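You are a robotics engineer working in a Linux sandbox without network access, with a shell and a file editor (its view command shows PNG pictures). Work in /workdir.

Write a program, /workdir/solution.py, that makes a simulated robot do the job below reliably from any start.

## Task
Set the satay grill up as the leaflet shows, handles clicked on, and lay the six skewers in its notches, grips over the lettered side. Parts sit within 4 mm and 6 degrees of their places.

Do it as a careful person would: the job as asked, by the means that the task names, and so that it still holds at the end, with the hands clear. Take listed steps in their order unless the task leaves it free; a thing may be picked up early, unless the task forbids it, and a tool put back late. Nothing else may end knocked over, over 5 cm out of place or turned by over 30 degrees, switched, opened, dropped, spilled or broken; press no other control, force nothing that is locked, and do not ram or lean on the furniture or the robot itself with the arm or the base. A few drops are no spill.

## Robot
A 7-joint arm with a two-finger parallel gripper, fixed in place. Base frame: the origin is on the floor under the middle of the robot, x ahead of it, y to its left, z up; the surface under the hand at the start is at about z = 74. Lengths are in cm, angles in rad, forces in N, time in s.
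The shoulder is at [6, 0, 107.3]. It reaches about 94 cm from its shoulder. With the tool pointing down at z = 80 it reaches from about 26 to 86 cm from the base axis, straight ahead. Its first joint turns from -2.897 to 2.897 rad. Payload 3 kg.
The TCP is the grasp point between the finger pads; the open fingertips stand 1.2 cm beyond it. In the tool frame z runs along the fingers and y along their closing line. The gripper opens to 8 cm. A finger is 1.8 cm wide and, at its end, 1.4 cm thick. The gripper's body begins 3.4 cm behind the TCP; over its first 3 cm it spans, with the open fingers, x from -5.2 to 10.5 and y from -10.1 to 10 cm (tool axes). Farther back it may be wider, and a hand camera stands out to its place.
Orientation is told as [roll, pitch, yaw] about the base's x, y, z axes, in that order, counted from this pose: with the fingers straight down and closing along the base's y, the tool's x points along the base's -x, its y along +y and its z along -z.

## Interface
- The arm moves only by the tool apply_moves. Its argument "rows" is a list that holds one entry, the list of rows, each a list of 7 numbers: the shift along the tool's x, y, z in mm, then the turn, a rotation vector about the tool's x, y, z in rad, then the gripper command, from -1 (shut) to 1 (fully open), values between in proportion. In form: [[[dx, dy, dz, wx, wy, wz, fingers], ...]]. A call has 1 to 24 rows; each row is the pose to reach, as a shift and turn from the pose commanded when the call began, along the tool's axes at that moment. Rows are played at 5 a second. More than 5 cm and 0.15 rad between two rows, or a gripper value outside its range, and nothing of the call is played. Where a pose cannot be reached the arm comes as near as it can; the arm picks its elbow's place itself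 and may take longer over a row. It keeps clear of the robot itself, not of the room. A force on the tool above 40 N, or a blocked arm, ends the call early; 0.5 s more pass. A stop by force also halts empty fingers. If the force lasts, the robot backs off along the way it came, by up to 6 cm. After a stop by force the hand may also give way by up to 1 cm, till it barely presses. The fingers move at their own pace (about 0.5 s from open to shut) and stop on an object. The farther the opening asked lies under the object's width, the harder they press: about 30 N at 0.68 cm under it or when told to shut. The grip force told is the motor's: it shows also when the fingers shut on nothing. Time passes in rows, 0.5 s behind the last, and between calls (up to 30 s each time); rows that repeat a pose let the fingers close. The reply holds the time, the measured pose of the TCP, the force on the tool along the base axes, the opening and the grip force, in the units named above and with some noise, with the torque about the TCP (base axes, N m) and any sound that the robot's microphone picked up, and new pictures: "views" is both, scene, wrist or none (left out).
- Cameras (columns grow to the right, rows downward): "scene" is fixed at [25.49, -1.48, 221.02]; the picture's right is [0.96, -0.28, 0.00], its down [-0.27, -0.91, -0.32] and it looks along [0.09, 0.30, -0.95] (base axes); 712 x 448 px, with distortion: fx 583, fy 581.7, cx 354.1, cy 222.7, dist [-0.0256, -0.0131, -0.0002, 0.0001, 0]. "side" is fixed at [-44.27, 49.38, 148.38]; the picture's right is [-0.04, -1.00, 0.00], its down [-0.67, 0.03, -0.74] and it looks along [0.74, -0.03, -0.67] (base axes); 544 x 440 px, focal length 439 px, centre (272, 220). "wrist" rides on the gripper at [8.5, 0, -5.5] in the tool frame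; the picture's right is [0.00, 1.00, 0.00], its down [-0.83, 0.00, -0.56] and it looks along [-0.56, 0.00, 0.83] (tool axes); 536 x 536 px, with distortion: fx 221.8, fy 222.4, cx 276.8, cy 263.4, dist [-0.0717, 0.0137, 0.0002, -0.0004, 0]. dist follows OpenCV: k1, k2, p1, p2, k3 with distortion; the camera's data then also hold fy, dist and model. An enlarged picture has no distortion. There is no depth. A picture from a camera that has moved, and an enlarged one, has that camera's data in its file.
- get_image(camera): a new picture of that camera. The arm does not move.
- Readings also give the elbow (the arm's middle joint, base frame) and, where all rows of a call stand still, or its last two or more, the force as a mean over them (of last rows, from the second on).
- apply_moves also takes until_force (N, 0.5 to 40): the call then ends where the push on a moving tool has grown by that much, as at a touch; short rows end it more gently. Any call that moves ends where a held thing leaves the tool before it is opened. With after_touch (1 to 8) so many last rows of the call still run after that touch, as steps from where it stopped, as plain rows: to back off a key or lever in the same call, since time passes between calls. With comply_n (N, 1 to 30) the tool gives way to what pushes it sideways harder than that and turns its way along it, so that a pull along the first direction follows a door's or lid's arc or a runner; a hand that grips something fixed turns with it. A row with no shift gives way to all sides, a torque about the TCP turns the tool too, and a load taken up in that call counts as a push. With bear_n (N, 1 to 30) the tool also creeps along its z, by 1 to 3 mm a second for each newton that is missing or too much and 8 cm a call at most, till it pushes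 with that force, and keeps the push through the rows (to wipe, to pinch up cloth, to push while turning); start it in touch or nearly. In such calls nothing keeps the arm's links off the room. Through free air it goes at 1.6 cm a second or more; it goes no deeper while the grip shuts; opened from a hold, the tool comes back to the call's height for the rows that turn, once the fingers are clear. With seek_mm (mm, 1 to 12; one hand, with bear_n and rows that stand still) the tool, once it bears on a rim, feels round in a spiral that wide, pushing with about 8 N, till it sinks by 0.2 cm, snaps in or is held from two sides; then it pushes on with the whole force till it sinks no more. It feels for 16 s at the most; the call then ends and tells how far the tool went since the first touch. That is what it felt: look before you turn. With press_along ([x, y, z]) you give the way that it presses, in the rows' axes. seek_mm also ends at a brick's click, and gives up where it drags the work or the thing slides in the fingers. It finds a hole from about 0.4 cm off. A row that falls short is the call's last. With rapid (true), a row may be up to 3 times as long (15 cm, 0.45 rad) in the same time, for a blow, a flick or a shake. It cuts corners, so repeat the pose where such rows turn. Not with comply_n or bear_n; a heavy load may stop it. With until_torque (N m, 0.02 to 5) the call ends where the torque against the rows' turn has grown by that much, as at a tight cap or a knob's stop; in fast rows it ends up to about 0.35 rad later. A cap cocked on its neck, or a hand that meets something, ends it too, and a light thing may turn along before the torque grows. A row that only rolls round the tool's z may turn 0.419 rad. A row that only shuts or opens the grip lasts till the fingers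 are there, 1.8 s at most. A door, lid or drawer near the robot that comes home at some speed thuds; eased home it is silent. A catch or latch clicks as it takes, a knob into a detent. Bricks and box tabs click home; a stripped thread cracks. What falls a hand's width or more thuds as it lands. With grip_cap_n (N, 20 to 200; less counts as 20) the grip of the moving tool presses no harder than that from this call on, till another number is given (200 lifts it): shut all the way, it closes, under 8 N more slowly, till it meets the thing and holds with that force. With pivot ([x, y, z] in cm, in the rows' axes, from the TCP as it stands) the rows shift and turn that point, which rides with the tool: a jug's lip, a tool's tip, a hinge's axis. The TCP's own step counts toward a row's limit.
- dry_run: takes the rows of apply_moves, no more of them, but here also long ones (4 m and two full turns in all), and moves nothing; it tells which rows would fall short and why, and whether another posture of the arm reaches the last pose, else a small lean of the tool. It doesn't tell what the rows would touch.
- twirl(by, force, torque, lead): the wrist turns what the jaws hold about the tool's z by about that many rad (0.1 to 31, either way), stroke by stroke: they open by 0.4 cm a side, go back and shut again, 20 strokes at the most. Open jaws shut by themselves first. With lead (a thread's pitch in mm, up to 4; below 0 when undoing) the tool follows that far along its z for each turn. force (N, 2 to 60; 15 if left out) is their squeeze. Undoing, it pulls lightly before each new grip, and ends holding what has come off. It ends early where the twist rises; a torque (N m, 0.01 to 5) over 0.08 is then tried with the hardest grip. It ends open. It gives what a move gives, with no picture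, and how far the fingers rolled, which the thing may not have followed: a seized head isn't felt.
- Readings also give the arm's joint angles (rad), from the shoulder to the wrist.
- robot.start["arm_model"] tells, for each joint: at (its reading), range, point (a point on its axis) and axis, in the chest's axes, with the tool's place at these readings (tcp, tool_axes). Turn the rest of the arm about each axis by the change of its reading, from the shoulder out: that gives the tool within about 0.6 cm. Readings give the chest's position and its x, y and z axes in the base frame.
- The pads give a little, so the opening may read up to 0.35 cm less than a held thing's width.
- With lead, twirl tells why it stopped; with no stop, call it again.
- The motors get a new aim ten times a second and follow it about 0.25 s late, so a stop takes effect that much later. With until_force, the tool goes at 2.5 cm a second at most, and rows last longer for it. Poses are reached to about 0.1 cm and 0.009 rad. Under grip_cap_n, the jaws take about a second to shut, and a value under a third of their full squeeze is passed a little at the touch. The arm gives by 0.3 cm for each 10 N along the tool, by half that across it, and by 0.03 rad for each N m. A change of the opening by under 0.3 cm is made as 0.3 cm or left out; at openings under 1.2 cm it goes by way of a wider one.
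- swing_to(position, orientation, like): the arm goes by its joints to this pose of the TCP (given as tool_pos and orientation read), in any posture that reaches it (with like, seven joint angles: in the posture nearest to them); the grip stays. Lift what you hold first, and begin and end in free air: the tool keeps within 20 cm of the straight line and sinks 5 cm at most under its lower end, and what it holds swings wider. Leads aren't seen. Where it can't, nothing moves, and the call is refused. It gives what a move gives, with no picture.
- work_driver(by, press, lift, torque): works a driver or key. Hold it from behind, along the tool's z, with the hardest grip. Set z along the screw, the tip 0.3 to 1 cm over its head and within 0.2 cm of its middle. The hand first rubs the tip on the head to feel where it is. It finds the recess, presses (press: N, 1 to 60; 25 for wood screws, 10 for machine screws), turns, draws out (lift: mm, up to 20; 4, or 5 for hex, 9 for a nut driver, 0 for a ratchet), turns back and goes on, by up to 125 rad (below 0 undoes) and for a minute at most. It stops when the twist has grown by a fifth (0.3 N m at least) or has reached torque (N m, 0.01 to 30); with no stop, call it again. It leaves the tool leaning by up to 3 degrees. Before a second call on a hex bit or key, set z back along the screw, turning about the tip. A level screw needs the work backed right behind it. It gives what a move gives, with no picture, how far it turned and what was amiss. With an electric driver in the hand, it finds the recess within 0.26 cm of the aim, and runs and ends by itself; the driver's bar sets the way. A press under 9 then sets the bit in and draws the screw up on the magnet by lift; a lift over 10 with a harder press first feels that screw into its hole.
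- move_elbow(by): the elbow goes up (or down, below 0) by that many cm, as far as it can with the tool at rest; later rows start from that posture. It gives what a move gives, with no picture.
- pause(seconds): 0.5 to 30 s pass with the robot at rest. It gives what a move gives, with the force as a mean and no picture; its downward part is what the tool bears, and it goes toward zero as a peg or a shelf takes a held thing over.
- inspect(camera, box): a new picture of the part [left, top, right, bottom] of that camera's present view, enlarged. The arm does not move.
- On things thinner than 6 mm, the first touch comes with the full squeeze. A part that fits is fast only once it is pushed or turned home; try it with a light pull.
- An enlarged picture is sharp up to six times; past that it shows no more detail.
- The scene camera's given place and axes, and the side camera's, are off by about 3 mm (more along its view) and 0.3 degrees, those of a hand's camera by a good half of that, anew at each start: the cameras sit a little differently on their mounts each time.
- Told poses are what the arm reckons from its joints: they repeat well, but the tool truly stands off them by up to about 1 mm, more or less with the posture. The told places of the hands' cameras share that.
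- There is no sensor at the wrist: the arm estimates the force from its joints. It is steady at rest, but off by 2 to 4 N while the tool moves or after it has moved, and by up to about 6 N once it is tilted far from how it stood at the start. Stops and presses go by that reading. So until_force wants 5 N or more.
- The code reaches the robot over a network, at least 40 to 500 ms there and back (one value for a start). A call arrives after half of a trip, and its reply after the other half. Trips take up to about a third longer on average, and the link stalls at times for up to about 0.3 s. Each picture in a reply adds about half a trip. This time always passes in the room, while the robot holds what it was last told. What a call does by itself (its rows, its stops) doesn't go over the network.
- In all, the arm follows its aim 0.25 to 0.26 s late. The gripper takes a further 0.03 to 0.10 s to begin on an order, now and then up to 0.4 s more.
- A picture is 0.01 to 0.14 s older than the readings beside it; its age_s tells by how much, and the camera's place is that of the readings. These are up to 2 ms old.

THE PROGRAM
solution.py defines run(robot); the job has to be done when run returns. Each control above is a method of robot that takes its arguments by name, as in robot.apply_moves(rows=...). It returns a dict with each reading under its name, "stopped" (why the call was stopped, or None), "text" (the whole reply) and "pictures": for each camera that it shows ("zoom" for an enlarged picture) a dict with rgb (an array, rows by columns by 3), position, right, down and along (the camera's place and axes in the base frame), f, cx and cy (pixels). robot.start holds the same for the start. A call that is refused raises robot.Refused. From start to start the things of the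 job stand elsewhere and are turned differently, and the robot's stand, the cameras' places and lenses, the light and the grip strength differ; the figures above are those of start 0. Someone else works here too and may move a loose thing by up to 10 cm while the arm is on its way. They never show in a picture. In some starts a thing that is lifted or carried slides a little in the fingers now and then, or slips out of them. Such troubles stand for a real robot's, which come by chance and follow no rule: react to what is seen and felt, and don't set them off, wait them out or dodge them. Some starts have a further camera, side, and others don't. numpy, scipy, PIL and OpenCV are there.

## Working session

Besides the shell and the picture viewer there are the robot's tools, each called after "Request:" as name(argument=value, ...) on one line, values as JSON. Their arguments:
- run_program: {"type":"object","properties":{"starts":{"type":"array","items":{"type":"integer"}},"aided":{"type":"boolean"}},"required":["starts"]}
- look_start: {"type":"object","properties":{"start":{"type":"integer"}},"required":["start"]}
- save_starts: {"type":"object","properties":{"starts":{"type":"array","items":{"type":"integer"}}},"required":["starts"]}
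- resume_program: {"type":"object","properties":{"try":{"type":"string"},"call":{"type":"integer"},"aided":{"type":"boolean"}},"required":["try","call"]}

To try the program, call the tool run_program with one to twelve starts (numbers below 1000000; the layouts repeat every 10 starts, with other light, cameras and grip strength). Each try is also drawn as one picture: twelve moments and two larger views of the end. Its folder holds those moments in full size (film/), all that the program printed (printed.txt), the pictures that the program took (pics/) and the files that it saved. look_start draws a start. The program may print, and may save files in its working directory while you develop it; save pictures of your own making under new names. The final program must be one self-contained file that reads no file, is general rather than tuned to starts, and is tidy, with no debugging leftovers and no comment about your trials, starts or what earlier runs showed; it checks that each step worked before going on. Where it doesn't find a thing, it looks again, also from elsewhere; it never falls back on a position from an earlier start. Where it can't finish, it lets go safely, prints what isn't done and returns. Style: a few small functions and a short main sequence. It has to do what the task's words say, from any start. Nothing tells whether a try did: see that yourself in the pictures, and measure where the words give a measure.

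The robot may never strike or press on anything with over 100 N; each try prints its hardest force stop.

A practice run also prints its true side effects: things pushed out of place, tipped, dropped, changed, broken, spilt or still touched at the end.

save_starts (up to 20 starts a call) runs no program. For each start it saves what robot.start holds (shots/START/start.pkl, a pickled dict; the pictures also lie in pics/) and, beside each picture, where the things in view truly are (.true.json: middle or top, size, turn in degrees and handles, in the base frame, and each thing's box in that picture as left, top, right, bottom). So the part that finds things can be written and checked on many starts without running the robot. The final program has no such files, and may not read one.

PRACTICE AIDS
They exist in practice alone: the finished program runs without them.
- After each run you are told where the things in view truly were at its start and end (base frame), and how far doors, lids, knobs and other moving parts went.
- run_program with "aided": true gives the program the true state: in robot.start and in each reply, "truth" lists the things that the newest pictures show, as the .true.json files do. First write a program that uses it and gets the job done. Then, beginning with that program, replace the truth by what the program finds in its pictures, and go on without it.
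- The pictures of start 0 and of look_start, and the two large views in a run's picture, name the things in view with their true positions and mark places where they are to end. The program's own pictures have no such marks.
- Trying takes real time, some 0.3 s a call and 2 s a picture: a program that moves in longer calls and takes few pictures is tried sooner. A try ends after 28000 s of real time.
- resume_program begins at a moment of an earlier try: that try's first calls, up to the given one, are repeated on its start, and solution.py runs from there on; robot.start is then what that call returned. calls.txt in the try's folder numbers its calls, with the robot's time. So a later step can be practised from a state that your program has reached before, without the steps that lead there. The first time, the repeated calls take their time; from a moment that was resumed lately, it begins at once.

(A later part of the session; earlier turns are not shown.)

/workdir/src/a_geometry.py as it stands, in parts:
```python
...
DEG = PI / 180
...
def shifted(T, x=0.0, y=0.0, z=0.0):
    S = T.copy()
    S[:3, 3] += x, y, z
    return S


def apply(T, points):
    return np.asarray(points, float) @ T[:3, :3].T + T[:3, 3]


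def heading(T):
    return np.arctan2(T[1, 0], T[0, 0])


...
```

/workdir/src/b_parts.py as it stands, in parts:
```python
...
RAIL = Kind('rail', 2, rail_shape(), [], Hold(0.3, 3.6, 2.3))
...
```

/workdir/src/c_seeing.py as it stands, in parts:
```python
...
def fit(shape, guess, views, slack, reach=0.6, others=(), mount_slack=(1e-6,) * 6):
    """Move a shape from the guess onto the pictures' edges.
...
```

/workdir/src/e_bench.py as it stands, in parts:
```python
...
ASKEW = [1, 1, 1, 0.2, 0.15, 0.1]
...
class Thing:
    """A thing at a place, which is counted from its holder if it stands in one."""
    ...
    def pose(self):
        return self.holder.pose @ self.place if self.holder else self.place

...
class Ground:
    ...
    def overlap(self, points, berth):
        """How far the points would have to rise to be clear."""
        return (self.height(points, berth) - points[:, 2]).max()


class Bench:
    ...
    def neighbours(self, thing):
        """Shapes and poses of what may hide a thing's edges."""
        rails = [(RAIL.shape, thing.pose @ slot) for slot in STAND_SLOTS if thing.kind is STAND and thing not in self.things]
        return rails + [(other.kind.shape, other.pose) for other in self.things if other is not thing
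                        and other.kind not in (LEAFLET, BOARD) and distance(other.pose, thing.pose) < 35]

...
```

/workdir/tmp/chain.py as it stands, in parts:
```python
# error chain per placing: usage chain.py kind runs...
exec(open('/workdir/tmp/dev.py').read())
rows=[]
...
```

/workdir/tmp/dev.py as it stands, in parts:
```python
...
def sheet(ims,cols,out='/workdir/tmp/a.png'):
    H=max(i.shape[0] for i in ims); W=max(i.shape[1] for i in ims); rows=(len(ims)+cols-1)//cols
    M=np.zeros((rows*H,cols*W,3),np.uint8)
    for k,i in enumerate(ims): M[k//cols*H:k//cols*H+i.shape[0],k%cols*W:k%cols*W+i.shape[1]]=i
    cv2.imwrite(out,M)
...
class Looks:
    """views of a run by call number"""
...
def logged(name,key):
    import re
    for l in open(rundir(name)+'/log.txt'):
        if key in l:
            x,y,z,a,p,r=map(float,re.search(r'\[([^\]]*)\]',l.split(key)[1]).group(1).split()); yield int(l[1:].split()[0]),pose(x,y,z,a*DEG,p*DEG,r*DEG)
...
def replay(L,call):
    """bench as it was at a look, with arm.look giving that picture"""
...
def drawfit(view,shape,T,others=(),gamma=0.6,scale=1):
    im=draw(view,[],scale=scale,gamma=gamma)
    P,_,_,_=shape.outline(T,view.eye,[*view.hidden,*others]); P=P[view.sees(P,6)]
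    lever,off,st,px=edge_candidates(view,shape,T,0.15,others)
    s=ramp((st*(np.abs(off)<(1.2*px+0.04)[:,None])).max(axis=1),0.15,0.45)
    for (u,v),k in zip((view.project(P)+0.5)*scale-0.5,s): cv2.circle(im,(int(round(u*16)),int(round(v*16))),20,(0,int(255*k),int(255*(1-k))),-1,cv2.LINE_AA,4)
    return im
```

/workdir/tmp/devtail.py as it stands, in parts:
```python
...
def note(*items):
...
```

```bash
cd /workdir; cat src/g_job.py; cat tmp/devtail.py tmp/x_drop.py tmp/ed.py tmp/lg.sh tmp/sum.sh tmp/dev.py
```

```text
# ---------------------------------------------------------------- handling

def approach(bench, plan):
    """Bring the hand just over the planned spot; returns whether the thing is still where the plan took it to be."""
    arm, thing, planned = bench.arm, plan.thing, plan.tool
    arm.asked_opening = max(plan.opening, 4.0)
    bench.travel(shifted(planned, z=9))
    for height in (3.5, 1.0):
        bench.locate(thing, arm.look())
        if distance(plan.tool, planned) > 1 or not bench.is_free(shifted(plan.tool, z=0.2), plan.opening - 0.2, bench.ground(thing), 0):
            return False
        arm.asked_opening = plan.opening if height < 2 else arm.asked_opening
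        arm.move(shifted(plan.tool, z=max(height, thing.kind.hold.top - thing.kind.hold.tips + 0.6)))
    return True


def lower(arm, T, pace=0.4):
    """Go down to a pose until something is felt; returns how far short of it the tool stopped."""
    arm.move(T, pace, until_force=8)
    return arm.tool[2, 3] - T[2, 3]


def pinch(bench, plan):
    arm, hold = bench.arm, plan.thing.kind.hold
    arm.settle(shifted(plan.tool, z=arm.tool[2, 3] - plan.tool[2, 3]))
    short = lower(arm, plan.tool)
    if short > 0.4:
        raise Trouble(f'the fingers met something beside the {plan.thing.kind.name}')
    arm.set_opening(hold.shut, grip_cap_n=hold.force)
    note('pinch', plan.thing.kind, short, arm.opening, arm.reply['finger_force'])  #DEV
    if not arm.grips(hold.width):
        arm.set_opening(plan.opening)
        raise Trouble(f'the {plan.thing.kind.name} was not caught')


def slide(bench, plan):
    """Draw a thing along the table."""
    arm = bench.arm
    if plan.opening:
        pinch(bench, plan)
    elif lower(arm, shifted(plan.tool, z=-0.8), 0.2) < 0.1:
        raise Trouble(f'the {plan.thing.kind.name} was not felt')
    else:
        arm.rise(-0.15)
    start = arm.tool
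    arm.move(shifted(start, *plan.shift), 0.5, until_force=15)
    plan.thing.put(shifted(plan.thing.pose, *(arm.tool - start)[:2, 3]))
    if plan.opening:
        arm.set_opening(plan.opening)
    arm.rise(4)


def pick(bench, plan):
    thing = plan.thing
    pinch(bench, plan)
    bench.held, bench.grip = thing, shifted(plan.grip, z=bench.arm.tool[2, 3] - plan.tool[2, 3])
    bench.taken_from = thing.pose, thing.holder
    thing.put(thing.pose)


def let_go(bench, T, holder=None, seat=None):
    """Open the fingers on the held part, which then lies at T, and draw them out."""
    arm, hold = bench.arm, bench.held.kind.hold
    bench.held.put(T, holder, seat)
    bench.held = None
    arm.set_opening(hold.width + hold.release)
    arm.rise(hold.top - hold.tips + 1, 1.0)


def set_down(bench, T, holder=None):
    bench.travel(shifted(T @ bench.grip, z=3))
    bench.arm.settle(shifted(T @ bench.grip, z=3))
    lower(bench.arm, T @ bench.grip)
    let_go(bench, T, holder)


def free_hand(bench):
    """Put a part that is still held back where it was taken from; one that has slipped is missed from now on."""
    arm, thing = bench.arm, bench.held
    if thing and arm.grips(thing.kind.hold.width):
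        set_down(bench, *bench.taken_from)
    elif thing:
        thing.put(arm.tool @ inv(bench.grip))
        bench.forget(thing)
        bench.held = None
        arm.rise(5, 1.0)


def is_near(A, B, play):
    error = step_between(B, A)
    note('sits', error[:3], error[3:] / DEG)  #DEV
    return norm(error[:2]) < play and abs(error[2]) < 0.7 and norm(error[3:]) < 4 * DEG


def lay(bench, seat, goal):
    """Lower the held part into its seat, and let go once it is seen to be there."""
    arm, thing = bench.arm, bench.held

    def at(offset):
        return bench.box.pose @ goal @ offset @ bench.grip

    entry = max(RIM + 0.8 - goal[2, 3], 1.5)
    bench.travel(at(pose(z=entry + 1.5)))
    if not bench.refit_load():
        bench.view_box()
        bench.travel(at(pose(z=entry + 1.5)))
    for nudge in ((0, 0), (0, 0.12), (0, -0.12)):
        arm.move(at(pose(z=entry)))
        bench.refit_load()
        for offset in seat.way or [pose(z=entry)]:
            arm.settle(at(pose(*nudge) @ offset))
        short = lower(arm, at(pose(*nudge, seat.drop)))
        bench.refit_load()
        note('lowered', short)  #DEV
        if short < 0.7 and is_near(thing.pose, bench.box.pose @ goal @ pose(z=seat.drop), 0.35):
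            return let_go(bench, bench.box.pose @ goal, bench.box, seat)
        arm.rise(entry - seat.drop - short, 1.0)
    raise Trouble(f'the {thing.kind.name} does not go into its place')


def click_on(bench, handle):
    """Press a handle down its pegs with shut fingers, feeling round for them if it sits on top."""
    arm = bench.arm
    home = tool_at(*handle.grip_point + [0, 0, FINGERTIP], heading(arm.tool @ DOWN))
    arm.set_opening(0)
    for force, spiral in ((32, 6), (38, 10)):
        arm.move(shifted(home, z=1.8), 1.0)
        arm.move(shifted(home, z=-1.2), 0.2, until_force=force)
        if not arm.heard('snap') and arm.reply['stopped']:
            arm.follow([arm.tool] * 3, bear_n=30, seek_mm=spiral)
        clicked = arm.heard('snap')
        note('press', clicked, arm.tool[2, 3] - home[2, 3], arm.reply['force'])  #DEV
        arm.rise(3, 1.0)
        if clicked:
            return
    bench.forget(handle)
    raise Trouble('a handle does not click on')


# ---------------------------------------------------------------- the job

def review(bench, seats):
    """Look the firebox over; parts that are not in these seats as they should be count as loose again."""
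    parts, views = [thing for thing in bench.things if thing.seat in seats], []
    bench.arm.asked_opening = 8
    for twist in (0.0, 1.3):
        views.append(bench.view_box(twist))
        fits = {part: bench.refit(part, views, 0.8) for part in parts}
        for part, found in fits.items(): note('review', found, part.kind, 'off', inv(part.pose) @ found.pose)  #DEV
        parts = [part for part, found in fits.items() if not (found.good(0.4) and is_near(found.pose, part.pose, part.seat.play))]
        if not parts:
            return
    for part in parts:
        part.put(fits[part].pose)
        if not fits[part].good(0.4):
            bench.forget(part)
    raise Trouble(f'a {parts[0].kind.name} is not in its place')


def fetch(bench, seat):
    """Take up a part for the seat, sliding it within grasp first if need be; returns the plan that was followed."""
    for _ in range(6):
        plan = plan_fetch(bench, seat)
        note('PLAN', plan.thing.kind, plan.thing.pose, 'grip', plan.grip @ DOWN, plan.opening, plan.shift)  #DEV
        if approach(bench, plan):
            if plan.shift is None:
                pick(bench, plan)
                return plan
            slide(bench, plan)
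    raise Trouble(f'no {seat.kind.name} could be brought within grasp')


def fill(bench, seats):
    """Put a part in each of the seats, starting afresh after any trouble."""
    troubles = 0
    while empty := bench.empty(seats):
        try:
            free_hand(bench)
            bench.straighten()
            if any(thing.kind.hold for thing in bench.missing):
                bench.search()
            plan = fetch(bench, empty[0])
            lay(bench, empty[0], plan.goal)
            if plan.thing.kind is HANDLE:
                click_on(bench, plan.thing)
            else:
                review(bench, seats)
        except Trouble as trouble:
            note('TROUBLE', trouble)  #DEV
            troubles += 1
            if troubles > 3 + len(seats):
                raise
            print(f'Trying again: {trouble}')


def return_stand(bench, home):
    """Slide the rail stand back if it had to be drawn aside."""
    for stand in bench.loose(STAND):
        for _ in range(4):
            if distance(stand.pose, home) < 1.5:
                return
            plan = plan_slide(bench, stand, [(home - stand.pose)[:2, 3]], bench.ground(stand))
            if plan and approach(bench, plan):
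                slide(bench, plan)


def set_up(bench):
    bench.search(bench.find_box())
    stand = bench.loose(STAND)[0]
    bench.things += [Thing(RAIL, slot, stand) for slot in STAND_SLOTS]
    for seats in (HANDLE_SEATS, GRATE_SEATS, LOG_SEATS):
        fill(bench, seats)
    home = stand.pose
    fill(bench, RAIL_SEATS)
    return_stand(bench, home)
    fill(bench, SKEWER_SEATS)


def run(robot):
    bench = Bench(robot)
    dev_start(robot, bench)  #DEV
    try:
        set_up(bench)
    except Trouble as trouble:
        print(f'Stopped: {trouble}. Not in place:', ', '.join(seat.kind.name for seat in bench.empty(SEATS)))
        free_hand(bench)
    dev_end(robot, bench)  #DEV


np.set_printoptions(precision=2, suppress=True, linewidth=200)
DEV = {'truth': {}, 'calls': 0, 'time': 0}
def six(T):
    r = Rotation.from_matrix(T[:3, :3]).as_euler('xyz', degrees=True)
    return np.r_[T[:3, 3], r[::-1]].round(2) + 0.0
def true_pose(t):
    n = t['name']; x, y, z = t['centre']; a = t['yaw'] * DEG
    if 'firebox' in n: return FIREBOX, pose(x, y, z - 5.1, a)
    if 'grate' in n: return GRATE, pose(x, y, z - 2.25, a + PI / 2)
    if 'log' in n: return LOG, pose(x, y, z - 1.7, a + PI / 2)
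    if 'handle' in n: return HANDLE, pose(x, y, z - 1.2, a + PI / 2)
    if 'rail' in n: return RAIL, pose(x, y, z - 1.8, a)
    if 'skewer' in n: return (SHRIMP if 'shrimp' in n else VEGETABLE), pose(x, y, z, a + PI / 2) @ pose(2.4)
    return None, None
def note(*items):
    out = []
    for i, item in enumerate(items):
        if isinstance(item, Fit):
            out.append(f'{six(item.pose)} s={item.support:.2f} n={item.points}')
            if i + 1 < len(items) and isinstance(items[i + 1], Kind):
                kind = items[i + 1]
                near = [(T, t) for t in DEV['truth'] for k, T in [true_pose(t)] if k is kind]
                if near:
                    T, t = min(near, key=lambda p: distance(p[0], item.pose))
                    e = six(inv(T) @ level(item.pose))[:4]
                    e[3] = (e[3] + kind.period / DEG / 2) % (kind.period / DEG) - kind.period / DEG / 2
                    out.append(f"err={e.round(1) + 0.0}" + (f" tilt={t['tilt']}" if t.get('tilt') else ''))
        elif isinstance(item, Kind): out.append(item.name)
        elif isinstance(item, np.ndarray) and item.shape == (4, 4): out.append(str(six(item)))
        elif isinstance(item, (float, np.floating)): out.append(f'{item:.3f}')
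        else: out.append(str(item))
    line = f"[{DEV['calls']} {DEV['time']:.0f}s] " + ' '.join(' '.join(out).split()).replace('[ ', '[').replace(' ]', ']')
    if DEV.get('offline'): print(line)
    else:
        with open('log.txt', 'a') as f: f.write(line + '\n')
def note_reply(reply, goal):
    DEV['calls'] += 1; DEV['time'] = reply['time']
    extra = [line for line in reply['text'].split('\n') if line.split(':')[0] not in reply and not line.startswith('stops so far')]
    tool = tool_at(*reply['tool_pos'], *reply['orientation'][::-1]); err = step_between(goal, tool)
    if reply['stopped'] or reply.get('heard') or extra or norm(err[:3]) > 0.4 or norm(err[3:]) > 0.04:
        note('  reply', reply['stopped'] or '', reply.get('heard', ''), ' | '.join(extra)[:170], 'at', tool, 'off', err, 'F', reply['force'], 'q', np.array(reply['joint angles']))
def note_picture(arm, name):
    DEV['calls'] += 1
    import json
    with open('looks.txt', 'a') as f:
        f.write(json.dumps([DEV['calls'], name, arm.opening, arm.tool.tolist(), arm.reply['elbow'], arm.cameras[name].mount.tolist(), dev_state()]) + '\n')
def dev_start(robot, bench):
    import json
    DEV['truth'] = robot.start.get('truth', []); json.dump(DEV['truth'], open('truth.json', 'w'))
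    DEV['bench'] = bench
def dev_truth(reply):
    new = reply.get('truth') or []
    if new:
        DEV['truth'] = new
        import json
        with open('truths.txt', 'a') as f: f.write(json.dumps([DEV['calls'], new]) + '\n')
def dev_score(tr):
    B=[true_pose(t)[1] for t in tr if 'firebox' in t['name']][0]
    if DEV.get('bench') and abs(wrap(heading(B) - heading(DEV['bench'].box.pose))) > 2: B = B @ pose(yaw=PI)
    out = []; worst = 0
    for seat in SEATS:
        P = seat.place.copy()
        if seat.kind is LOG: P[0, 3] = np.sign(P[0, 3]) * (9.3 if abs(P[0, 3]) > 6 else 3.9)
        c = [(T, t) for t in tr for k, T in [true_pose(t)] if k is seat.kind]
        if not c: out.append(seat.kind.name[:4] + '?'); continue
        T, t = min(c, key=lambda p: distance(p[0], B @ P))
        e = (inv(B) @ T)[:3, 3] - P[:3, 3]; a = ((heading(T) - heading(B @ P)) / DEG + seat.kind.period / DEG / 2) % (seat.kind.period / DEG) - seat.kind.period / DEG / 2
        worst = max(worst, norm(e))
        if norm(e) > 0.25 or abs(a) > 3 or t['tilt'] > 3: out.append(f"{seat.kind.name[:4]}{P[0, 3]:.0f} {e.round(1) + 0.0} a{a:.0f} t{t['tilt']}")
    return f'worst {worst:.2f} ' + '; '.join(out[:5])
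def dev_end(robot, bench):
    if not robot.start.get('truth'): return note('END')
    tr = []
    for cam in bench.arm.cameras:
        tr += [t for t in robot.get_image(camera=cam).get('truth', []) if t['centre'] not in [u['centre'] for u in tr]]
    note('END', dev_score(tr))
def dev_state():
    b = DEV.get('bench')
    if not b: return None
    ix = lambda t: b.things.index(t) if t in b.things else None
    return dict(things=[(t.kind.name, t.place.tolist(), ix(t.holder)) for t in b.things], held=ix(b.held), grip=b.grip.tolist() if b.held else None, centre=b.centre.tolist())
def dev_drops(plan):
    """plan: {kind name: list of row numbers after the pick at which the fingers open}"""
    follow = Arm.follow; count = {'rows': 0, 'held': None}
    def dropping(arm, path, **options):
        b = DEV.get('bench'); held = b and b.held
        if held is not count['held']: count.update(rows=0, held=held)
        rows = plan.get(held.kind.name.split()[-1]) if held else None
        if rows and not options and arm.reply['finger_force'] > 2.5:
            k = rows[0] - count['rows']; count['rows'] += len(path)
            if k < len(path):
                rows.pop(0); k = max(k, 0); tool = arm.tool; path = path[:k + 3][:24]
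                grip = lambda i: (arm.asked_opening if i < k else min(arm.opening + 1.0, 8)) / 4 - 1
                arm.reply = arm.robot.apply_moves(rows=[[[*(step_between(tool, T) * [10, 10, 10, 1, 1, 1]).tolist(), grip(i)] for i, T in enumerate(path)]])
                DEV['calls'] += 1; note('FORCED DROP', held.kind, path[k])
                follow(arm, [arm.tool] * 2); return False
        return follow(arm, path, **options)
    Arm.follow = dropping
def dev_dice(robot):
    return np.random.default_rng(int(robot.start['pictures']['wrist']['rgb'].sum()))
def run(robot):
    bench = Bench(robot); dev_start(robot, bench); dice = dev_dice(robot)
    dev_drops({'rail': [int(dice.choice([1, 1, 2, 2, 3, 5]))], 'handle': [int(dice.choice([1, 2, 2, 3, 7]))] * 2})
    bench.search(bench.find_box())
    stand = bench.loose(STAND)[0]
    bench.things += [Thing(RAIL, slot, stand) for slot in STAND_SLOTS]
    for seat in (HANDLE_SEATS[0], HANDLE_SEATS[0], RAIL_SEATS[0]):
        try:
            plan = fetch(bench, seat); lay(bench, seat, plan.goal)
        except Trouble as t:
            note('TROUBLE', t); thing = bench.held; free_hand(bench); bench.arm.asked_opening = 8
            if thing: [bench.look_from(T) for T in bench.viewpoints(thing.pose)]
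    print([(t['name'][-6:], t['centre'][2], t['tilt']) for t in robot.get_image(camera='scene')['truth'] if 'handle' in t['name'] or 'rail' in t['name']])
def sub(f,a,b,n=1):
    s=open('/workdir/src/'+f).read(); assert s.count(a)>=1,(f,a); open('/workdir/src/'+f,'w').write(s.replace(a,b) if n==0 else s.replace(a,b,n))
def between(f,a,b,new):
    s=open('/workdir/src/'+f).read(); i=s.index(a); j=s.index(b,i+1) if b else len(s); open('/workdir/src/'+f,'w').write(s[:i]+new+s[j:])
# usage: lg.sh start from-call to-call [grep -v pattern]
d=$(ls -d /workdir/runs/*$1 | tail -1)
awk -v a=${2:-0} -v b=${3:-9999} '{c=substr($1,2)+0; if (c>=a && c<=b) print}' $d/log.txt | grep -v -E "${4:-trial|sits|changed by as much}" | sed -E 's/refit box \[[^]]*\]/box/; s/(load|review) \[[^]]*\]/\1/; s/ firebox$//; s/ q \[.*//; s/ [0-9]+s\]/]/; s/; the commanded pose is now the measured one//' | cut -c1-${W:-170}
# usage: sum.sh run-number : troubles and the end of each start
for d in /workdir/runs/$1_start*; do echo "== ${d##*/}"; grep -E "TROUBLE|END|HUNTED|left the tool|thud|crack" $d/log.txt | sed -E 's/ q \[.*//; s/; the commanded pose is now the measured one//; s/ off \[[^]]*\] F.*//' | grep -v "TROUBLE the arm was stopped on its way (stopped in row [0-9]*: the held" | cut -c1-${W:-200} | head -${N:-12}; grep -A12 Traceback $d/printed.txt | tail -5; done
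import sys,json,pickle,glob,time
for _f in sorted(glob.glob('/workdir/src/[a-y]_*.py')): exec(compile(open(_f).read(),_f,'exec'))
np.set_printoptions(precision=2,suppress=True,linewidth=170)
def toolpose(pos,ori):
    T=np.eye(4); T[:3,:3]=Rotation.from_euler('xyz',ori).as_matrix()@np.diag([-1.,1,-1]); T[:3,3]=pos; return T
def oldview(run,name,cam,opening=8.0):
    d=pickle.load(open(f'/workdir/runs/{run}/{name}.pkl','rb'))
    return View(d['pic'],cam,[(hand_shape(opening),toolpose(d['tool_pos'],d['orientation']))])
def six(T):
    r=Rotation.from_matrix(T[:3,:3]).as_euler('xyz',degrees=True); return np.r_[T[:3,3],r[::-1]]
def draw(view,items,scale=1,others=(),gamma=0.7):
    im=(255*(view.picture['rgb'][:,:,::-1]/255.)**gamma).astype(np.uint8)
    im=cv2.resize(im,None,fx=scale,fy=scale,interpolation=cv2.INTER_CUBIC)
    for shape,T in items:
        P,_,_,_=shape.outline(T,view.eye,[*view.hidden,*others])
        for u,v in (view.project(P)+0.5)*scale-0.5:
            if u>-100: cv2.circle(im,(int(round(u*16)),int(round(v*16))),14,(0,0,255),-1,cv2.LINE_AA,4)
    return im
def sheet(ims,cols,out='/workdir/tmp/a.png'):
    H=max(i.shape[0] for i in ims); W=max(i.shape[1] for i in ims); rows=(len(ims)+cols-1)//cols
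    M=np.zeros((rows*H,cols*W,3),np.uint8)
    for k,i in enumerate(ims): M[k//cols*H:k//cols*H+i.shape[0],k%cols*W:k%cols*W+i.shape[1]]=i
    cv2.imwrite(out,M)
def residuals(shape,T,V,reach=0.3,sym=(1,1,0),least=12,others=()):
    R={}
    for v in V:
        lever,off,st,px=edge_candidates(v,shape,T,reach,others)
        if not len(px): continue
        P,al,out,m=shape.outline(T,v.eye,[*v.hidden,*others]); s=v.sees(P,6); P=apply(inv(T),P[s]); out=out[s]@T[:3,:3]; al=al[s]@T[:3,:3]
        b=(st*np.exp(-0.5*(off/(0.8*reach))**2)).argmax(1); r=off[np.arange(len(b)),b]; ok=st[np.arange(len(b)),b]>0.3
        core=shape.samples[np.argmin(norm(P[:,None]-shape.samples[None,:,:3],axis=2),axis=1),:3]
        for p,o,a,x in zip(core[ok],out[ok],al[ok],r[ok]):
            k=np.abs(a).argmax(); sg=np.where(np.array(sym)>0,np.sign(p),1)
            if abs(a[k])<0.99: continue
            key=('xyz'[k],)+tuple(np.round(np.delete(p*sg,k),2).tolist())
            R.setdefault(key,[]).append(np.r_[np.delete(o*sg,k),x])
    for k,v in sorted(R.items()):
        v=np.array(v)
        if len(v)>least: print('   ',k,len(v),'move',np.linalg.solve(v[:,:2].T@v[:,:2]+0.3*np.eye(2),v[:,:2].T@v[:,2]),'n',v[:,:2].mean(0),'r',v[:,2].mean().round(3))
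def vortho(view,T,u,v,w,ur,vr,s=40,gamma=0.6):
    us=np.arange(ur[0],ur[1],1/s); vs=np.arange(vr[1],vr[0],-1/s); X=np.zeros((len(vs),len(us),3))+w
    X[...,u]=us[None]; X[...,v]=vs[:,None]
    im=cv2.remap(view.picture['rgb'][:,:,::-1].copy(),view.project(apply(T,X)).astype(np.float32),None,cv2.INTER_CUBIC)
    im=(255*(im/255.)**gamma).astype(np.uint8)
    for a in range(int(np.ceil(ur[0])),int(ur[1])+1):
        if s<20 and a%5: continue
        for b in range(int(np.ceil(vr[0])),int(vr[1])+1):
          if s>=20 or b%5==0: cv2.drawMarker(im,(int(round((a-ur[0])*s)),int(round((vr[1]-b)*s))),(0,0,255),cv2.MARKER_CROSS,5)
        cv2.putText(im,str(a),(int((a-ur[0])*s)-6,12),0,0.4,(0,255,255),1)
    for b in range(int(np.ceil(vr[0])),int(vr[1])+1): cv2.putText(im,str(b),(0,int((vr[1]-b)*s)+4),0,0.4,(0,255,255),1)
    return im
def shot(s,c):
    d=pickle.load(open(f'/workdir/shots/{s}/start.pkl','rb'))
    return View(d['pictures'][c],Camera(),[(hand_shape(8.0),toolpose(d['tool_pos'],d['orientation']))])
def truth(s):
    T={}
    for c in ('scene','wrist','side'):
        for t in json.load(open(f'/workdir/shots/{s}/pics/000_{c}.true.json'))['things']: T[(t['name'],tuple(t['centre']))]=t
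    return list(T.values())
def true_poses(tr):
    out=[]
    for t in tr:
        n=t['name']; x,y,z=t['centre']; a=t['yaw']*DEG
        if 'firebox' in n: out.append((FIREBOX,pose(x,y,74,a)))
        elif 'grate' in n: out.append((GRATE,pose(x,y,z-2.25,a+PI/2)))
        elif 'log' in n: out.append((LOG,pose(x,y,z-1.7,a+PI/2)))
        elif 'handle' in n: out.append((HANDLE,pose(x,y,z-1.2,a+PI/2)))
        elif 'rail' in n: out.append((RAIL,pose(x,y,z-1.8,a)))
        elif 'skewer' in n: out.append((SHRIMP if 'shrimp' in n else VEGETABLE,pose(x,y,z,a+PI/2)@pose(2.4)))
    r=[T for k,T in out if k is RAIL]
    if len(r)==2: out.append((STAND,pose(*(r[0][:2,3]+r[1][:2,3])/2,74,heading(r[0]))))
    return out
exec(open('/workdir/tmp/devtail.py').read()); DEV['offline']=True
import os
def rundir(name): return sorted(glob.glob(f'/workdir/runs/{name}' if '_' in str(name) else f'/workdir/runs/*_start{name}'))[-1]
def load_pic(f):
    d=json.load(open(f[:-4]+'.json')); d['rgb']=cv2.imread(f)[:,:,::-1].copy(); return d
class Looks:
    """views of a run by call number"""
    def __init__(s,name):
        s.dir=rundir(name); s.rows=[json.loads(l) for l in open(s.dir+'/looks.txt')]
        s.files=sorted((f for f in glob.glob(s.dir+'/pics/*.png') if not os.path.basename(f).startswith('000')),key=lambda f:int(os.path.basename(f).split('_')[0]))
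        s.truths=dict(json.loads(l) for l in open(s.dir+'/truths.txt')) if os.path.exists(s.dir+'/truths.txt') else {}
        s.cams={'wrist':Camera(),'scene':Camera()}; s.calls=[r[0] for r in s.rows]
        for r in s.rows: s.cams[r[1]].mount=np.array(r[5])
        for c in s.calls[:12]: s[c]
        if os.path.exists(s.dir+'/truth.json'): DEV['truth']=json.load(open(s.dir+'/truth.json'))
    def __getitem__(s,call):
        i=s.calls.index(call); r=s.rows[i]
        v=View(load_pic(s.files[i]),s.cams[r[1]],[(hand_shape(round(r[2],1)),np.array(r[3]))]); v.name=r[1]; v.tool=np.array(r[3]); v.opening=r[2]; return v
class FakeRobot:
    start=pickle.load(open('/workdir/shots/0/start.pkl','rb'))
def fake_bench(B):
    b=Bench(FakeRobot); b.missing=[]; b.box=Thing(FIREBOX,B); b.things=[b.box]; b.centre=B[:3,3].copy(); return b
def logged(name,key):
    import re
    for l in open(rundir(name)+'/log.txt'):
        if key in l:
            x,y,z,a,p,r=map(float,re.search(r'\[([^\]]*)\]',l.split(key)[1]).group(1).split()); yield int(l[1:].split()[0]),pose(x,y,z,a*DEG,p*DEG,r*DEG)
KINDS={k.name:k for k in (FIREBOX,LEAFLET,BOARD,STAND,GRATE,HANDLE,LOG,RAIL,SHRIMP,VEGETABLE)}
def replay(L,call):
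    """bench as it was at a look, with arm.look giving that picture"""
    r=L.rows[L.calls.index(call)]; st=r[6]; b=Bench(FakeRobot); v=L[call]
    b.things=[Thing(KINDS[n],np.array(P)) for n,P,h in st['things']]
    for t,(n,P,h) in zip(b.things,st['things']): t.holder=None if h is None else b.things[h]
    b.box=b.things[0]; b.centre=np.array(st['centre']); b.arm.cameras=L.cams
    if st['held'] is not None: b.held=b.things[st['held']]; b.grip=np.array(st['grip'])
    T=v.tool; b.arm.reply=dict(tool_pos=T[:3,3],orientation=Rotation.from_matrix((T@DOWN)[:3,:3]).as_euler('xyz'),opening=v.opening)
    b.arm.look=lambda name='wrist': v
    b.table=[c[:2] for t in b.things for c in apply(t.pose,t.kind.shape.solids[0].corners)]
    DEV['truth']=L.truths.get(call,DEV['truth']); DEV['calls']=call
    return b,v
def drawfit(view,shape,T,others=(),gamma=0.6,scale=1):
    im=draw(view,[],scale=scale,gamma=gamma)
    P,_,_,_=shape.outline(T,view.eye,[*view.hidden,*others]); P=P[view.sees(P,6)]
    lever,off,st,px=edge_candidates(view,shape,T,0.15,others)
    s=ramp((st*(np.abs(off)<(1.2*px+0.04)[:,None])).max(axis=1),0.15,0.45)
    for (u,v),k in zip((view.project(P)+0.5)*scale-0.5,s): cv2.circle(im,(int(round(u*16)),int(round(v*16))),20,(0,int(255*k),int(255*(1-k))),-1,cv2.LINE_AA,4)
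    return im
```

```bash
cd /workdir; for d in runs/*; do [ -f $d/log.txt ] && awk -v d=${d##*/} '/pinch /{k=$4" "$5; c=$1} /left the tool/ && /reply/ {print d, k, c, $1, $4,$5,$6,$7}' $d/log.txt; done; ls runs | tr '\n' ' '; cat runs/026_start60/log.txt | grep -E "FORCED|TROUBLE|PLAN" | cut -c1-170; tail -1 runs/026_start*/printed.txt
```

```text
015_start34 handle 0.060 [60 [62 stopped in row 6:
016_start30 log 0.016 [163 [164 stopped in row 3:
016_start37 handle -0.014 [34 [35 stopped in row 3:
018_start41 handle -0.032 [57 [59 stopped in row 14:
018_start42 shrimp skewer [364 [365 stopped in row 3:
018_start42 vegetable skewer [413 [414 stopped in row 4:
018_start45 grate -0.030 [88 [89 stopped in row 3:
018_start45 grate 0.010 [107 [108 stopped in row 3:
018_start46 shrimp skewer [417 [418 stopped in row 3:
024_start40 log 0.005 [201 [202 stopped in row 3:
024_start40 shrimp skewer [429 [430 stopped in row 3:
024_start41 handle 0.002 [52 [53 stopped in row 3:
024_start41 log -0.003 [211 [213 stopped in row 2:
024_start46 shrimp skewer [344 [345 stopped in row 3:
002_start1 003_start3 004_start3 005_start3 006_start3 007_start3 008_start3 009_start3 010_start0 010_start9 011_start21 011_start22 011_start23 011_start24 011_start25 011_start26 011_start27 011_start28 012_start0 013_start0 014_start20 014_start29 015_start30 015_start34 015_start37 016_start30 016_start31 016_start33 016_start35 016_start37 016_start39 017_start33 018_start40 018_start41 018_start42 018_start44 018_start45 018_start46 019_start45 020_start45 021_start45 022_start45 023_start46 024_start40 024_start41 024_start43 024_start44 024_start45 024_start46 024_start47 024_start48 024_start49 024_start50 024_start52 024_start53 025_start48 026_start60 026_start61 026_start62 026_start63 026_start64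 026_start65 026_start67 026_start69 [24 42s] PLAN handle [3.34 53.86 74.01 60.26 -0.02 -0.01] grip [0. 0. 2.4 0. 0. 0.] 3.800 None
[33 83s] FORCED DROP handle [3.4 53.89 81.47 -119.61 0.11 180.]
[34 86s] TROUBLE the arm was stopped on its way (None)
[42 101s] PLAN handle [-5.33 65.93 74. 1.03 -0.24 0.09] grip [0. 0. 2.4 0. 0. 0.] 3.800 None
[53 119s] FORCED DROP handle [-5.2 65.82 81.48 -178.4 0.4 180.]
[54 122s] TROUBLE the arm was stopped on its way (None)
[62 136s] PLAN rail stand [28.82 30.64 74.06 139.09 0.07 0.07] grip [8. 0. 1.9 -90. 0. 0.] 3.600 [-14.55 12.21]
[75 165s] PLAN rail [12.9 41.26 74.59 138.96 0.27 0.07] grip [0. 0. 3.5 0. 0. 0.] 1.900 None
[87 180s] FORCED DROP rail [15.02 41.27 83.17 -59.85 -0.07 -179.87]
[88 184s] TROUBLE the arm was stopped on its way (None)tail: option used in invalid context -- 1
```

```bash
cd /workdir; for s in 60 61 62 63 64 65 67 69; do echo "== $s"; grep -E "FORCED" runs/026_start$s/log.txt | cut -c1-120; python - <<E
import json
rows=[json.loads(l) for l in open('runs/026_start$s/looks.txt')]
print([r[0] for r in rows][-6:])
tr=[json.loads(l) for l in open('runs/026_start$s/truths.txt')]
print([(t['centre'],t['yaw'],t['tilt']) for t in tr[-1][1] if 'rail' in t['name']])
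E
done
```

```text
== 60
[33 83s] FORCED DROP handle [3.4 53.89 81.47 -119.61 0.11 180.]
[53 119s] FORCED DROP handle [-5.2 65.82 81.48 -178.4 0.4 180.]
[87 180s] FORCED DROP rail [15.02 41.27 83.17 -59.85 -0.07 -179.87]
[68, 78, 80, 92, 94, 96]
[([14.6, 41.5, 77.5], -55.0, 0), ([19.3, 41.4, 76.3], -41.0, 0)]
== 61
[33 86s] FORCED DROP handle [24.83 46.45 81.37 -59.91 -0.03 179.92]
[54 122s] FORCED DROP handle [22.76 55.02 81.69 -87.25 -0.2 179.67]
[86 185s] FORCED DROP rail [30.07 36.72 81.04 -45.7 0. -179.71]
[69, 79, 81, 92, 94, 96]
[([30.1, 36.8, 76.3], -46.0, 0), ([34.3, 38.6, 76.3], -45.0, 0)]
== 62
[35 93s] FORCED DROP handle [16.71 39.82 81.44 -16.91 0.12 -179.9]
[57 137s] FORCED DROP handle [20.16 59.42 81.44 -150.65 0.36 -179.98]
[92 207s] FORCED DROP rail [17.21 34.24 83.2 -50. 0.29 179.71]
[72, 83, 85, 97, 99, 101]
[([17.2, 34.2, 76.3], -50.0, 0), ([20.6, 37.1, 76.3], -50.0, 0)]
== 63
[34 80s] FORCED DROP handle [34.49 48.68 79.79 -110.9 -0.29 179.77]
[52 108s] FORCED DROP handle [33.06 63.19 79.8 -37.28 0.11 -179.83]
[85 169s] FORCED DROP rail [35.27 35.29 81.19 -91.71 0.4 -180.]
[67, 79, 81, 90, 92, 94]
[([35.2, 35.2, 76.3], -92.0, 0), ([39.5, 30.2, 76.3], -92.0, 0)]
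== 64
[36 85s] FORCED DROP handle [25.89 24.26 79.74 -16.48 0.17 179.77]
[57 122s] FORCED DROP handle [13.98 40.24 79.67 -167.91 0. 179.89]
[78 152s] FORCED DROP rail [42.18 8.34 81.44 -49.31 0.11 180.]
[66, 69, 71, 83, 85, 87]
[([42.1, 8.3, 76.3], -49.0, 0), ([45.5, 11.2, 76.3], -49.0, 0)]
== 65
[35 91s] FORCED DROP handle [19.06 44.55 81.45 -42.27 -0.24 179.75]
[60 134s] FORCED DROP handle [15.77 51.24 81.43 -21.03 0.28 -179.86]
[92 200s] FORCED DROP rail [22.28 41.36 83.16 -61.45 0.39 -179.95]
[75, 85, 87, 97, 99, 101]
[([21.6, 41.4, 78.4], -56.0, 7), ([22.8, 44.5, 76.3], -43.0, 0)]
== 67
[40 83s] FORCED DROP handle [19.62 50.94 84.15 -78.08 -0.03 -179.98]
[61 113s] FORCED DROP handle [9.16 64.26 81.44 -38.8 0.04 179.89]
[79 142s] FORCED DROP rail [28.66 35.63 81.14 -44.5 0.11 179.89]
[70, 73, 75, 85, 87, 89]
[([28.6, 35.6, 76.3], -45.0, 0), ([31.8, 38.8, 76.3], -45.0, 0)]
== 69
[38 91s] FORCED DROP handle [6.1 63.34 79.76 -127. 0.17 -179.83]
[65 146s] FORCED DROP handle [14.43 41.75 80.39 -46.67 -0.29 -179.89]
[86 184s] FORCED DROP rail [23.72 24.86 81.56 -44.09 0.52 180.]
[74, 77, 79, 92, 95, 97]
[([23.8, 24.8, 76.3], -44.0, 0), ([26.9, 28.0, 76.3], -44.0, 0)]
```

```bash
cd /workdir; for x in "015_start34 60 75" "018_start41 57 70" "024_start41 211 226"; do set -- $x; echo "== $1"; W=230 sh tmp/lg.sh $1 $2 $3 | head -12; done; grep -h "left the tool" runs/0{16,18,24}*/log.txt | grep reply | sed -E 's/.*(row [0-9]+).* at (\[[^]]*\]) off (\[[^]]*\]).*/\1 \2 \3/'; sed -n 55,64p runs/018_start41/calls.txt | cut -c1-200
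```

```text
== 015_start34
[60] pinch handle 0.060 2.070 31.800
[62] reply stopped in row 6: the held thing left the tool at [24.25 41.77 81.99 -161.32 -0.17 -179.77] off [16.17 39.41 6.75 0. 0. 0.42] F [1.3, 0.8, -0.9]
[62] TROUBLE the arm was stopped on its way
[62] END
== 018_start41
[57] pinch handle -0.032 2.150 26.400
[59] reply stopped in row 14: the held thing left the tool at [30.52 38.63 86.46 -111.47 0. -180.] off [0.72 4.53 2.26 0. 0. -0.46] F [0.0, 0.2, -0.4]
[59] TROUBLE the arm was stopped on its way (stopped in row 14: the held thing left the tool)
[67] finds handle [(np.float64(0.99), 0.83, 333), (np.float64(0.47), 0.42, 101), (np.float64(0.37), 0.04, 42)]
[67] seen [29.81 38.35 74.09 97.22 -0.04 -0.04] s=0.83 n=333 err=[0. 0. -0.2 -0.8] tilt=5 handle
[67] PLAN handle [9.73 56.28 73.99 121.34 0.32 0.06] grip [0. 0. 2.4 0. 0. 0.] 3.800 None
[70] locate [9.82 56.28 73.99 120.36 0.33 0.06] s=0.99 n=166 err=[0.1 -0.1 0. -0.6] handle
== 024_start41
[211] pinch log -0.003 3.800 25.800
[213] reply stopped in row 2: the held thing left the tool at [36.84 69.03 81.52 -158.74 0.11 179.6] off [-13.53 42.86 7.23 -0.01 -0. 0.37] F [-0.4, -0.5, 1.6]
[213] TROUBLE the arm was stopped on its way (stopped in row 2: the held thing left the tool)
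[221] finds log [(np.float64(0.95), 0.84, 437), (np.float64(0.64), 0.07, 439), (np.float64(0.52), 0.2, 270), (np.float64(0.49), 0.25, 300), (np.float64(0.39), 0.12, 451), (np.float64(0.35), 0.16, 306), (np.float64(0.34), 0.11, 374
[221] seen [36.89 73.36 74.02 20.31 0.02 0.01] s=0.84 n=437 err=[0.1 -0.1 0. -0.7] log
[221] PLAN log [36.89 73.36 74.02 20.31 0.02 0.01] grip [-3.3 0. 2.4 0. 0. 0.] 5.500 None
[225] locate [36.83 73.39 74.01 20.35 0.07 0.] s=0.77 n=179 err=[0. 0. 0. -0.7] log
row 3 [24.16 74.26 81.45 -65.41 -0.11 179.77] [0.02 0.05 0.03 0. 0. 0.]
row 3 [10.43 48.27 81.51 -46.62 -0.63 -179.71] [0.03 -0.02 -0.02 0. 0. 0.]
row 14 [30.52 38.63 86.46 -111.47 0. -180.] [0.72 4.53 2.26 0. 0. -0.46]
row 3 [73.18 -1.09 80.52 -50. 0.23 -179.48] [0.02 0.03 -0.04 0.01 -0.01 -0.]
row 4 [70.26 33.6 81.35 134.68 -28.82 179.6] [-0.27 -0.07 0.59 -0. -0. 0.]
row 3 [28.24 65.87 83.13 -47.07 0.23 179.71] [0.04 -0.06 -0.02 -0. -0. 0.]
row 3 [28.42 66.08 83.08 -47.07 -0.23 -179.83] [0.02 -0.09 0.01 0. 0. 0.]
row 3 [55.91 -5.55 80.54 -51.49 0.8 179.89] [-0.02 0.1 0.09 0. 0. 0.]
row 3 [31.56 72.94 81.39 -175.42 0. 179.89] [0.02 0. 0.01 -0. -0. 0.]
row 3 [66.2 7.25 80.31 -45.01 0.29 -179.89] [0.01 0.06 0.04 0. 0. 0.]
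row 3 [9.8 56.33 81.51 -59.91 -0.34 179.77] [0.01 -0.02 -0.03 -0. 0. -0.]
row 2 [36.84 69.03 81.52 -158.74 0.11 179.6] [-13.53 42.86 7.23 -0.01 -0. 0.37]
row 3 [62.85 2.64 80.34 -43.12 0.17 180.] [-0.03 0.08 0.05 0. 0. -0.]
55 141.6 s apply_moves
56 143.2 s apply_moves
57 144.5 s apply_moves
58 145.8 s apply_moves
59 149.4 s apply_moves
60 151.0 s apply_moves
61 152.5 s apply_moves
62 156.0 s apply_moves
63 156.2 s get_image
64 160.7 s apply_moves
```

```bash
cd /workdir; cat > tmp/t26.py <<'E'
exec(open('/workdir/tmp/dev.py').read())
ims=[]
for s in sys.argv[1:]:
    L=Looks(f'026_start{s}'); calls=L.calls[-3:]
    b,v=replay(L,calls[-1]); views=[L[c] for c in calls]
    T=list(logged(f'026_start{s}','FORCED DROP rail'))[-1][1]
    lost=Thing(RAIL,pose(*T[:3,3],heading(T)))
    ground=b.ground(); t0=time.time(); fits=[]
    for x,y,turn in itertools.product((-3,0,3),range(-6,7,3),range(-30,31,10)):
        G=lost.pose@pose(x,y,0,turn*DEG); G=shifted(G,z=ground.overlap(apply(G,RAIL.shape.skin),0))
        fits.append(((x,y,turn),fit(RAIL.shape,G,views,ASKEW,2.0,b.neighbours(lost))))
    fits.sort(key=lambda f:-f[1].support**2*f[1].points)
    print('==',s,time.time()-t0)
    for g,f in fits[:5]: note(g,f,RAIL)
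    ims+=[drawfit(v,RAIL.shape,fits[0][1].pose,b.neighbours(lost))[:400,60:480] for v in views]
sheet(ims,3)
E
python tmp/t26.py 60 65 63
```

```text
== 60 29.335527181625366
[96 0s] (0, 0, 0) [14.6 41.58 75.72 -55.62 -0.04 1.21] s=0.88 n=1177 err=[-0.1 0. 0. -0.6] rail
[96 0s] (0, 0, 10) [14.6 41.58 75.71 -55.61 -0.04 1.16] s=0.87 n=1175 err=[-0.1 0. 0. -0.6] rail
[96 0s] (3, 0, 0) [17.09 37.92 75.84 -55.42 0.56 1.6] s=0.71 n=1266 err=[0.6 -4.1 1.3 -14.4] rail
[96 0s] (-3, 0, 0) [13.6 43.47 76.48 -55.54 0.69 7.16] s=0.68 n=1252 err=[-2.2 0.3 0.8 -0.5] rail
[96 0s] (3, 0, 10) [16.74 38.48 75.71 -55.58 0.04 1.4] s=0.67 n=1244 err=[3.7 0. 0. -0.6] rail
== 65 36.81851053237915
[101 0s] (0, 0, 10) [21.5 41.52 76.64 -56.16 6.35 -1.32] s=0.85 n=1204 err=[-0.2 0. 0. -0.2] tilt=7 rail
[101 0s] (0, 0, 0) [21.77 41.6 76.99 -56.26 5.2 4.19] s=0.78 n=1273 err=[-0.1 0.2 0.4 -0.3] tilt=7 rail
[101 0s] (3, 0, 10) [24.7 38.26 76.24 -56.2 6.3 12.29] s=0.67 n=1310 err=[4.3 0.8 -0.4 -0.2] tilt=7 rail
[101 0s] (-3, 0, 0) [20.63 43.69 77.71 -56.18 6.3 9.32] s=0.68 n=1276 err=[-1. -2.1 3.2 -13.2] rail
[101 0s] (-3, 0, 10) [20.61 43.72 77.73 -56.11 6.6 9.38] s=0.67 n=1294 err=[-1.1 -2.1 3.2 -13.1] rail
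== 63 32.72307586669922
[94 0s] (0, 0, 10) [35.3 35.19 74.54 -91.61 0.03 0.49] s=0.89 n=1146 err=[0. 0.1 0. 0.4] rail
[94 0s] (0, 0, 0) [35.3 35.19 74.54 -91.61 0.03 0.46] s=0.89 n=1146 err=[0. 0.1 0. 0.4] rail
[94 0s] (0, 0, -10) [35.3 35.19 74.54 -91.62 0.02 0.47] s=0.89 n=1146 err=[0. 0.1 0. 0.4] rail
[94 0s] (-3, 0, 0) [35.39 38.38 74.57 -91.6 -0.12 0.43] s=0.71 n=1149 err=[-3.2 0.1 0.1 0.4] rail
[94 0s] (-3, 0, -10) [35.46 38.33 74.57 -91.62 -0.04 1.8] s=0.71 n=1150 err=[-3.1 0.2 0.1 0.4] rail
```

```bash
cd /workdir; cat > tmp/moved.py <<'E'
exec(open('/workdir/tmp/dev.py').read())
import re
for d in sorted(glob.glob(f'/workdir/runs/{sys.argv[1]}_start*')):
    plan=None; out=[]
    for l in open(d+'/log.txt'):
        m=re.match(r'\[(\d+) \d+s\] PLAN ([a-z ]+) \[([^\]]*)\]',l)
        if m: plan=(m.group(2),np.array(m.group(3).split(),float)); continue
        m=re.match(r'\[(\d+) \d+s\] locate \[([^\]]*)\] s=(\S+) n=\d+ (?:err=\[.*\] )?(?:tilt=\d+ )?([a-z ]+)$',l.strip())
        if m and plan and m.group(4)==plan[0]:
            p=np.array(m.group(2).split(),float); dd=norm(p[:2]-plan[1][:2])
            if dd>1.2 or float(m.group(3))<0.5: out.append(f'{m.group(1)}:{plan[0]} d={dd:.1f} a={p[3]-plan[1][3]:.0f} s={m.group(3)}')
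            plan=(plan[0],p)
    print(d.split('/')[-1],out)
E
python tmp/moved.py 024; python tmp/moved.py 018; python tmp/moved.py 016; ls runs/024_start40
```

```text
024_start40 ['367:shrimp skewer d=4.8 a=1 s=0.92']
024_start41 []
024_start43 ['359:vegetable skewer d=1.3 a=-6 s=0.99']
024_start44 []
024_start45 []
024_start46 []
024_start47 []
024_start48 ['61:handle d=1.6 a=-1 s=1.00', '93:handle d=6.6 a=0 s=0.71']
024_start49 ['84:grate d=8.7 a=0 s=0.75']
024_start50 ['197:log d=2.1 a=31 s=0.95']
024_start52 ['435:shrimp skewer d=6.3 a=-1 s=0.63']
024_start53 []
018_start40 []
018_start41 []
018_start42 ['485:shrimp skewer d=6.6 a=-2 s=0.75']
018_start44 ['112:handle d=8.3 a=-1 s=0.61', '115:handle d=0.1 a=0 s=0.00', '142:handle d=5.3 a=83 s=0.36']
018_start45 ['81:grate d=5.8 a=-3 s=0.65']
018_start46 ['103:log d=11.9 a=-2 s=0.50']
016_start30 ['49:handle d=25.0 a=-17 s=1.00', '77:handle d=67.1 a=43 s=1.00', '97:grate d=25.3 a=-92 s=0.71', '121:log d=29.3 a=30 s=0.60', '144:log d=52.8 a=-261 s=0.41']
016_start31 ['55:handle d=26.6 a=-107 s=0.99', '82:handle d=66.8 a=-78 s=1.00', '103:grate d=29.6 a=-107 s=0.74', '150:log d=37.4 a=-188 s=0.21', '171:log d=59.9 a=-100 s=0.31', '202:log d=20.4 a=-94 s=0.43', '236:log d=48.5 a=18 s=0.32', '274:rail d=25.8 a=-181 s=0.94', '298:rail d=31.1 a=-181 s=0.98']
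016_start33 ['53:handle d=25.4 a=-71 s=1.00', '78:handle d=67.5 a=-145 s=0.97', '101:grate d=27.2 a=-92 s=0.78', '123:log d=37.1 a=-132 s=0.49', '146:log d=33.6 a=-169 s=0.26', '172:log d=39.7 a=-99 s=0.41', '204:log d=43.6 a=-172 s=0.21', '238:rail d=24.3 a=-0 s=0.99', '261:rail d=29.8 a=-180 s=0.98', '299:shrimp skewer d=39.8 a=-93 s=0.97', '322:shrimp skewer d=34.1 a=-90 s=0.82', '345:vegetable skewer d=41.0 a=-94 s=0.96', '371:shrimp skewer d=28.9 a=-88 s=0.97', '394:shrimp skewer d=19.6 a=-90 s=0.90', '429:vegetable skewer d=27.8 a=71 s=0.97']
016_start35 ['53:handle d=19.0 a=-94 s=0.99', '57:handle d=10.9 a=-11 s=0.49']
016_start37 []
016_start39 ['56:handle d=53.6 a=-187 s=0.99', '92:handle d=20.1 a=-266 s=1.00', '113:grate d=26.9 a=-264 s=0.63', '136:log d=61.8 a=-266 s=0.28', '159:log d=41.5 a=-265 s=0.51', '196:log d=43.8 a=-181 s=0.16', '208:log d=1.3 a=-340 s=0.90', '242:log d=25.9 a=38 s=0.36', '265:rail d=32.5 a=0 s=0.99', '286:rail d=15.5 a=0 s=0.98', '310:shrimp skewer d=30.5 a=-270 s=0.82', '352:shrimp skewer d=33.9 a=-278 s=0.81', '377:vegetable skewer d=24.1 a=-269 s=0.92', '428:shrimp skewer d=35.2 a=-268 s=0.74', '451:shrimp skewer d=42.5 a=-268 s=0.60', '474:vegetable skewer d=44.0 a=34 s=0.97']
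calls.txt
film
film.png
log.txt
looks.txt
pics
printed.txt
solution.py
truth.json
truths.txt
```

```bash
cd /workdir; W=200 sh tmp/lg.sh 026_start63 60 90; python - <<'E'
import json
for s in (63,61):
  last=None
  for l in open(f'runs/026_start{s}/truths.txt'):
    c,tr=json.loads(l); r=[(t['centre'],t['yaw']) for t in tr if 'rail' in t['name']]
    if r!=last and len(r)==2: print(s,c,r); last=r
E
```

```text
[61] PLAN rail stand [37.46 18.24 74.1 88.61 -0.09 -0.05] grip [8. 0. 1.9 -90. 0. 0.] 3.600 [0. 17.]
[65] locate [37.52 18.23 74.12 88.76 0.07 -0.04] s=0.93 n=100 rail stand
[67] locate [37.55 18.25 74.07 88.64 -0.03 -0.01] s=0.91 n=70 rail stand
[72] pinch rail stand 0.056 1.940 36.000
[76] PLAN rail [35.41 35.17 74.57 88.64 -0.03 -0.01] grip [0. 0. 3.5 0. 0. 0.] 1.900 None
[79] locate [37.49 35.1 74.08 88.18 -0.14 0.] s=0.90 n=141 rail stand
[79] locate [35.27 35.2 74.58 88.28 -0.14 0.02] s=0.99 n=393 err=[0. 0.1 0.1 0.3] rail
[81] locate [37.53 35.12 74.1 88.26 -0.27 0.01] s=0.90 n=107 rail stand
[81] locate [35.31 35.26 74.6 88.27 -0.29 0.03] s=0.98 n=394 err=[-0.1 0.1 0.1 0.3] rail
[84] pinch rail 0.037 0.280 36.600
[85] FORCED DROP rail [35.27 35.29 81.19 -91.71 0.4 -180.]
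[86] TROUBLE the arm was stopped on its way (None)
63 1 [([35.3, 18.3, 76.3], -91.0), ([39.7, 18.2, 76.3], -91.0)]
63 79 [([35.2, 35.2, 76.3], -92.0), ([39.5, 30.2, 76.3], -92.0)]
61 1 [([42.3, 22.3, 76.3], -46.0), ([45.4, 25.4, 76.3], -46.0)]
61 79 [([30.1, 36.8, 76.3], -46.0), ([34.3, 38.6, 76.3], -45.0)]
```

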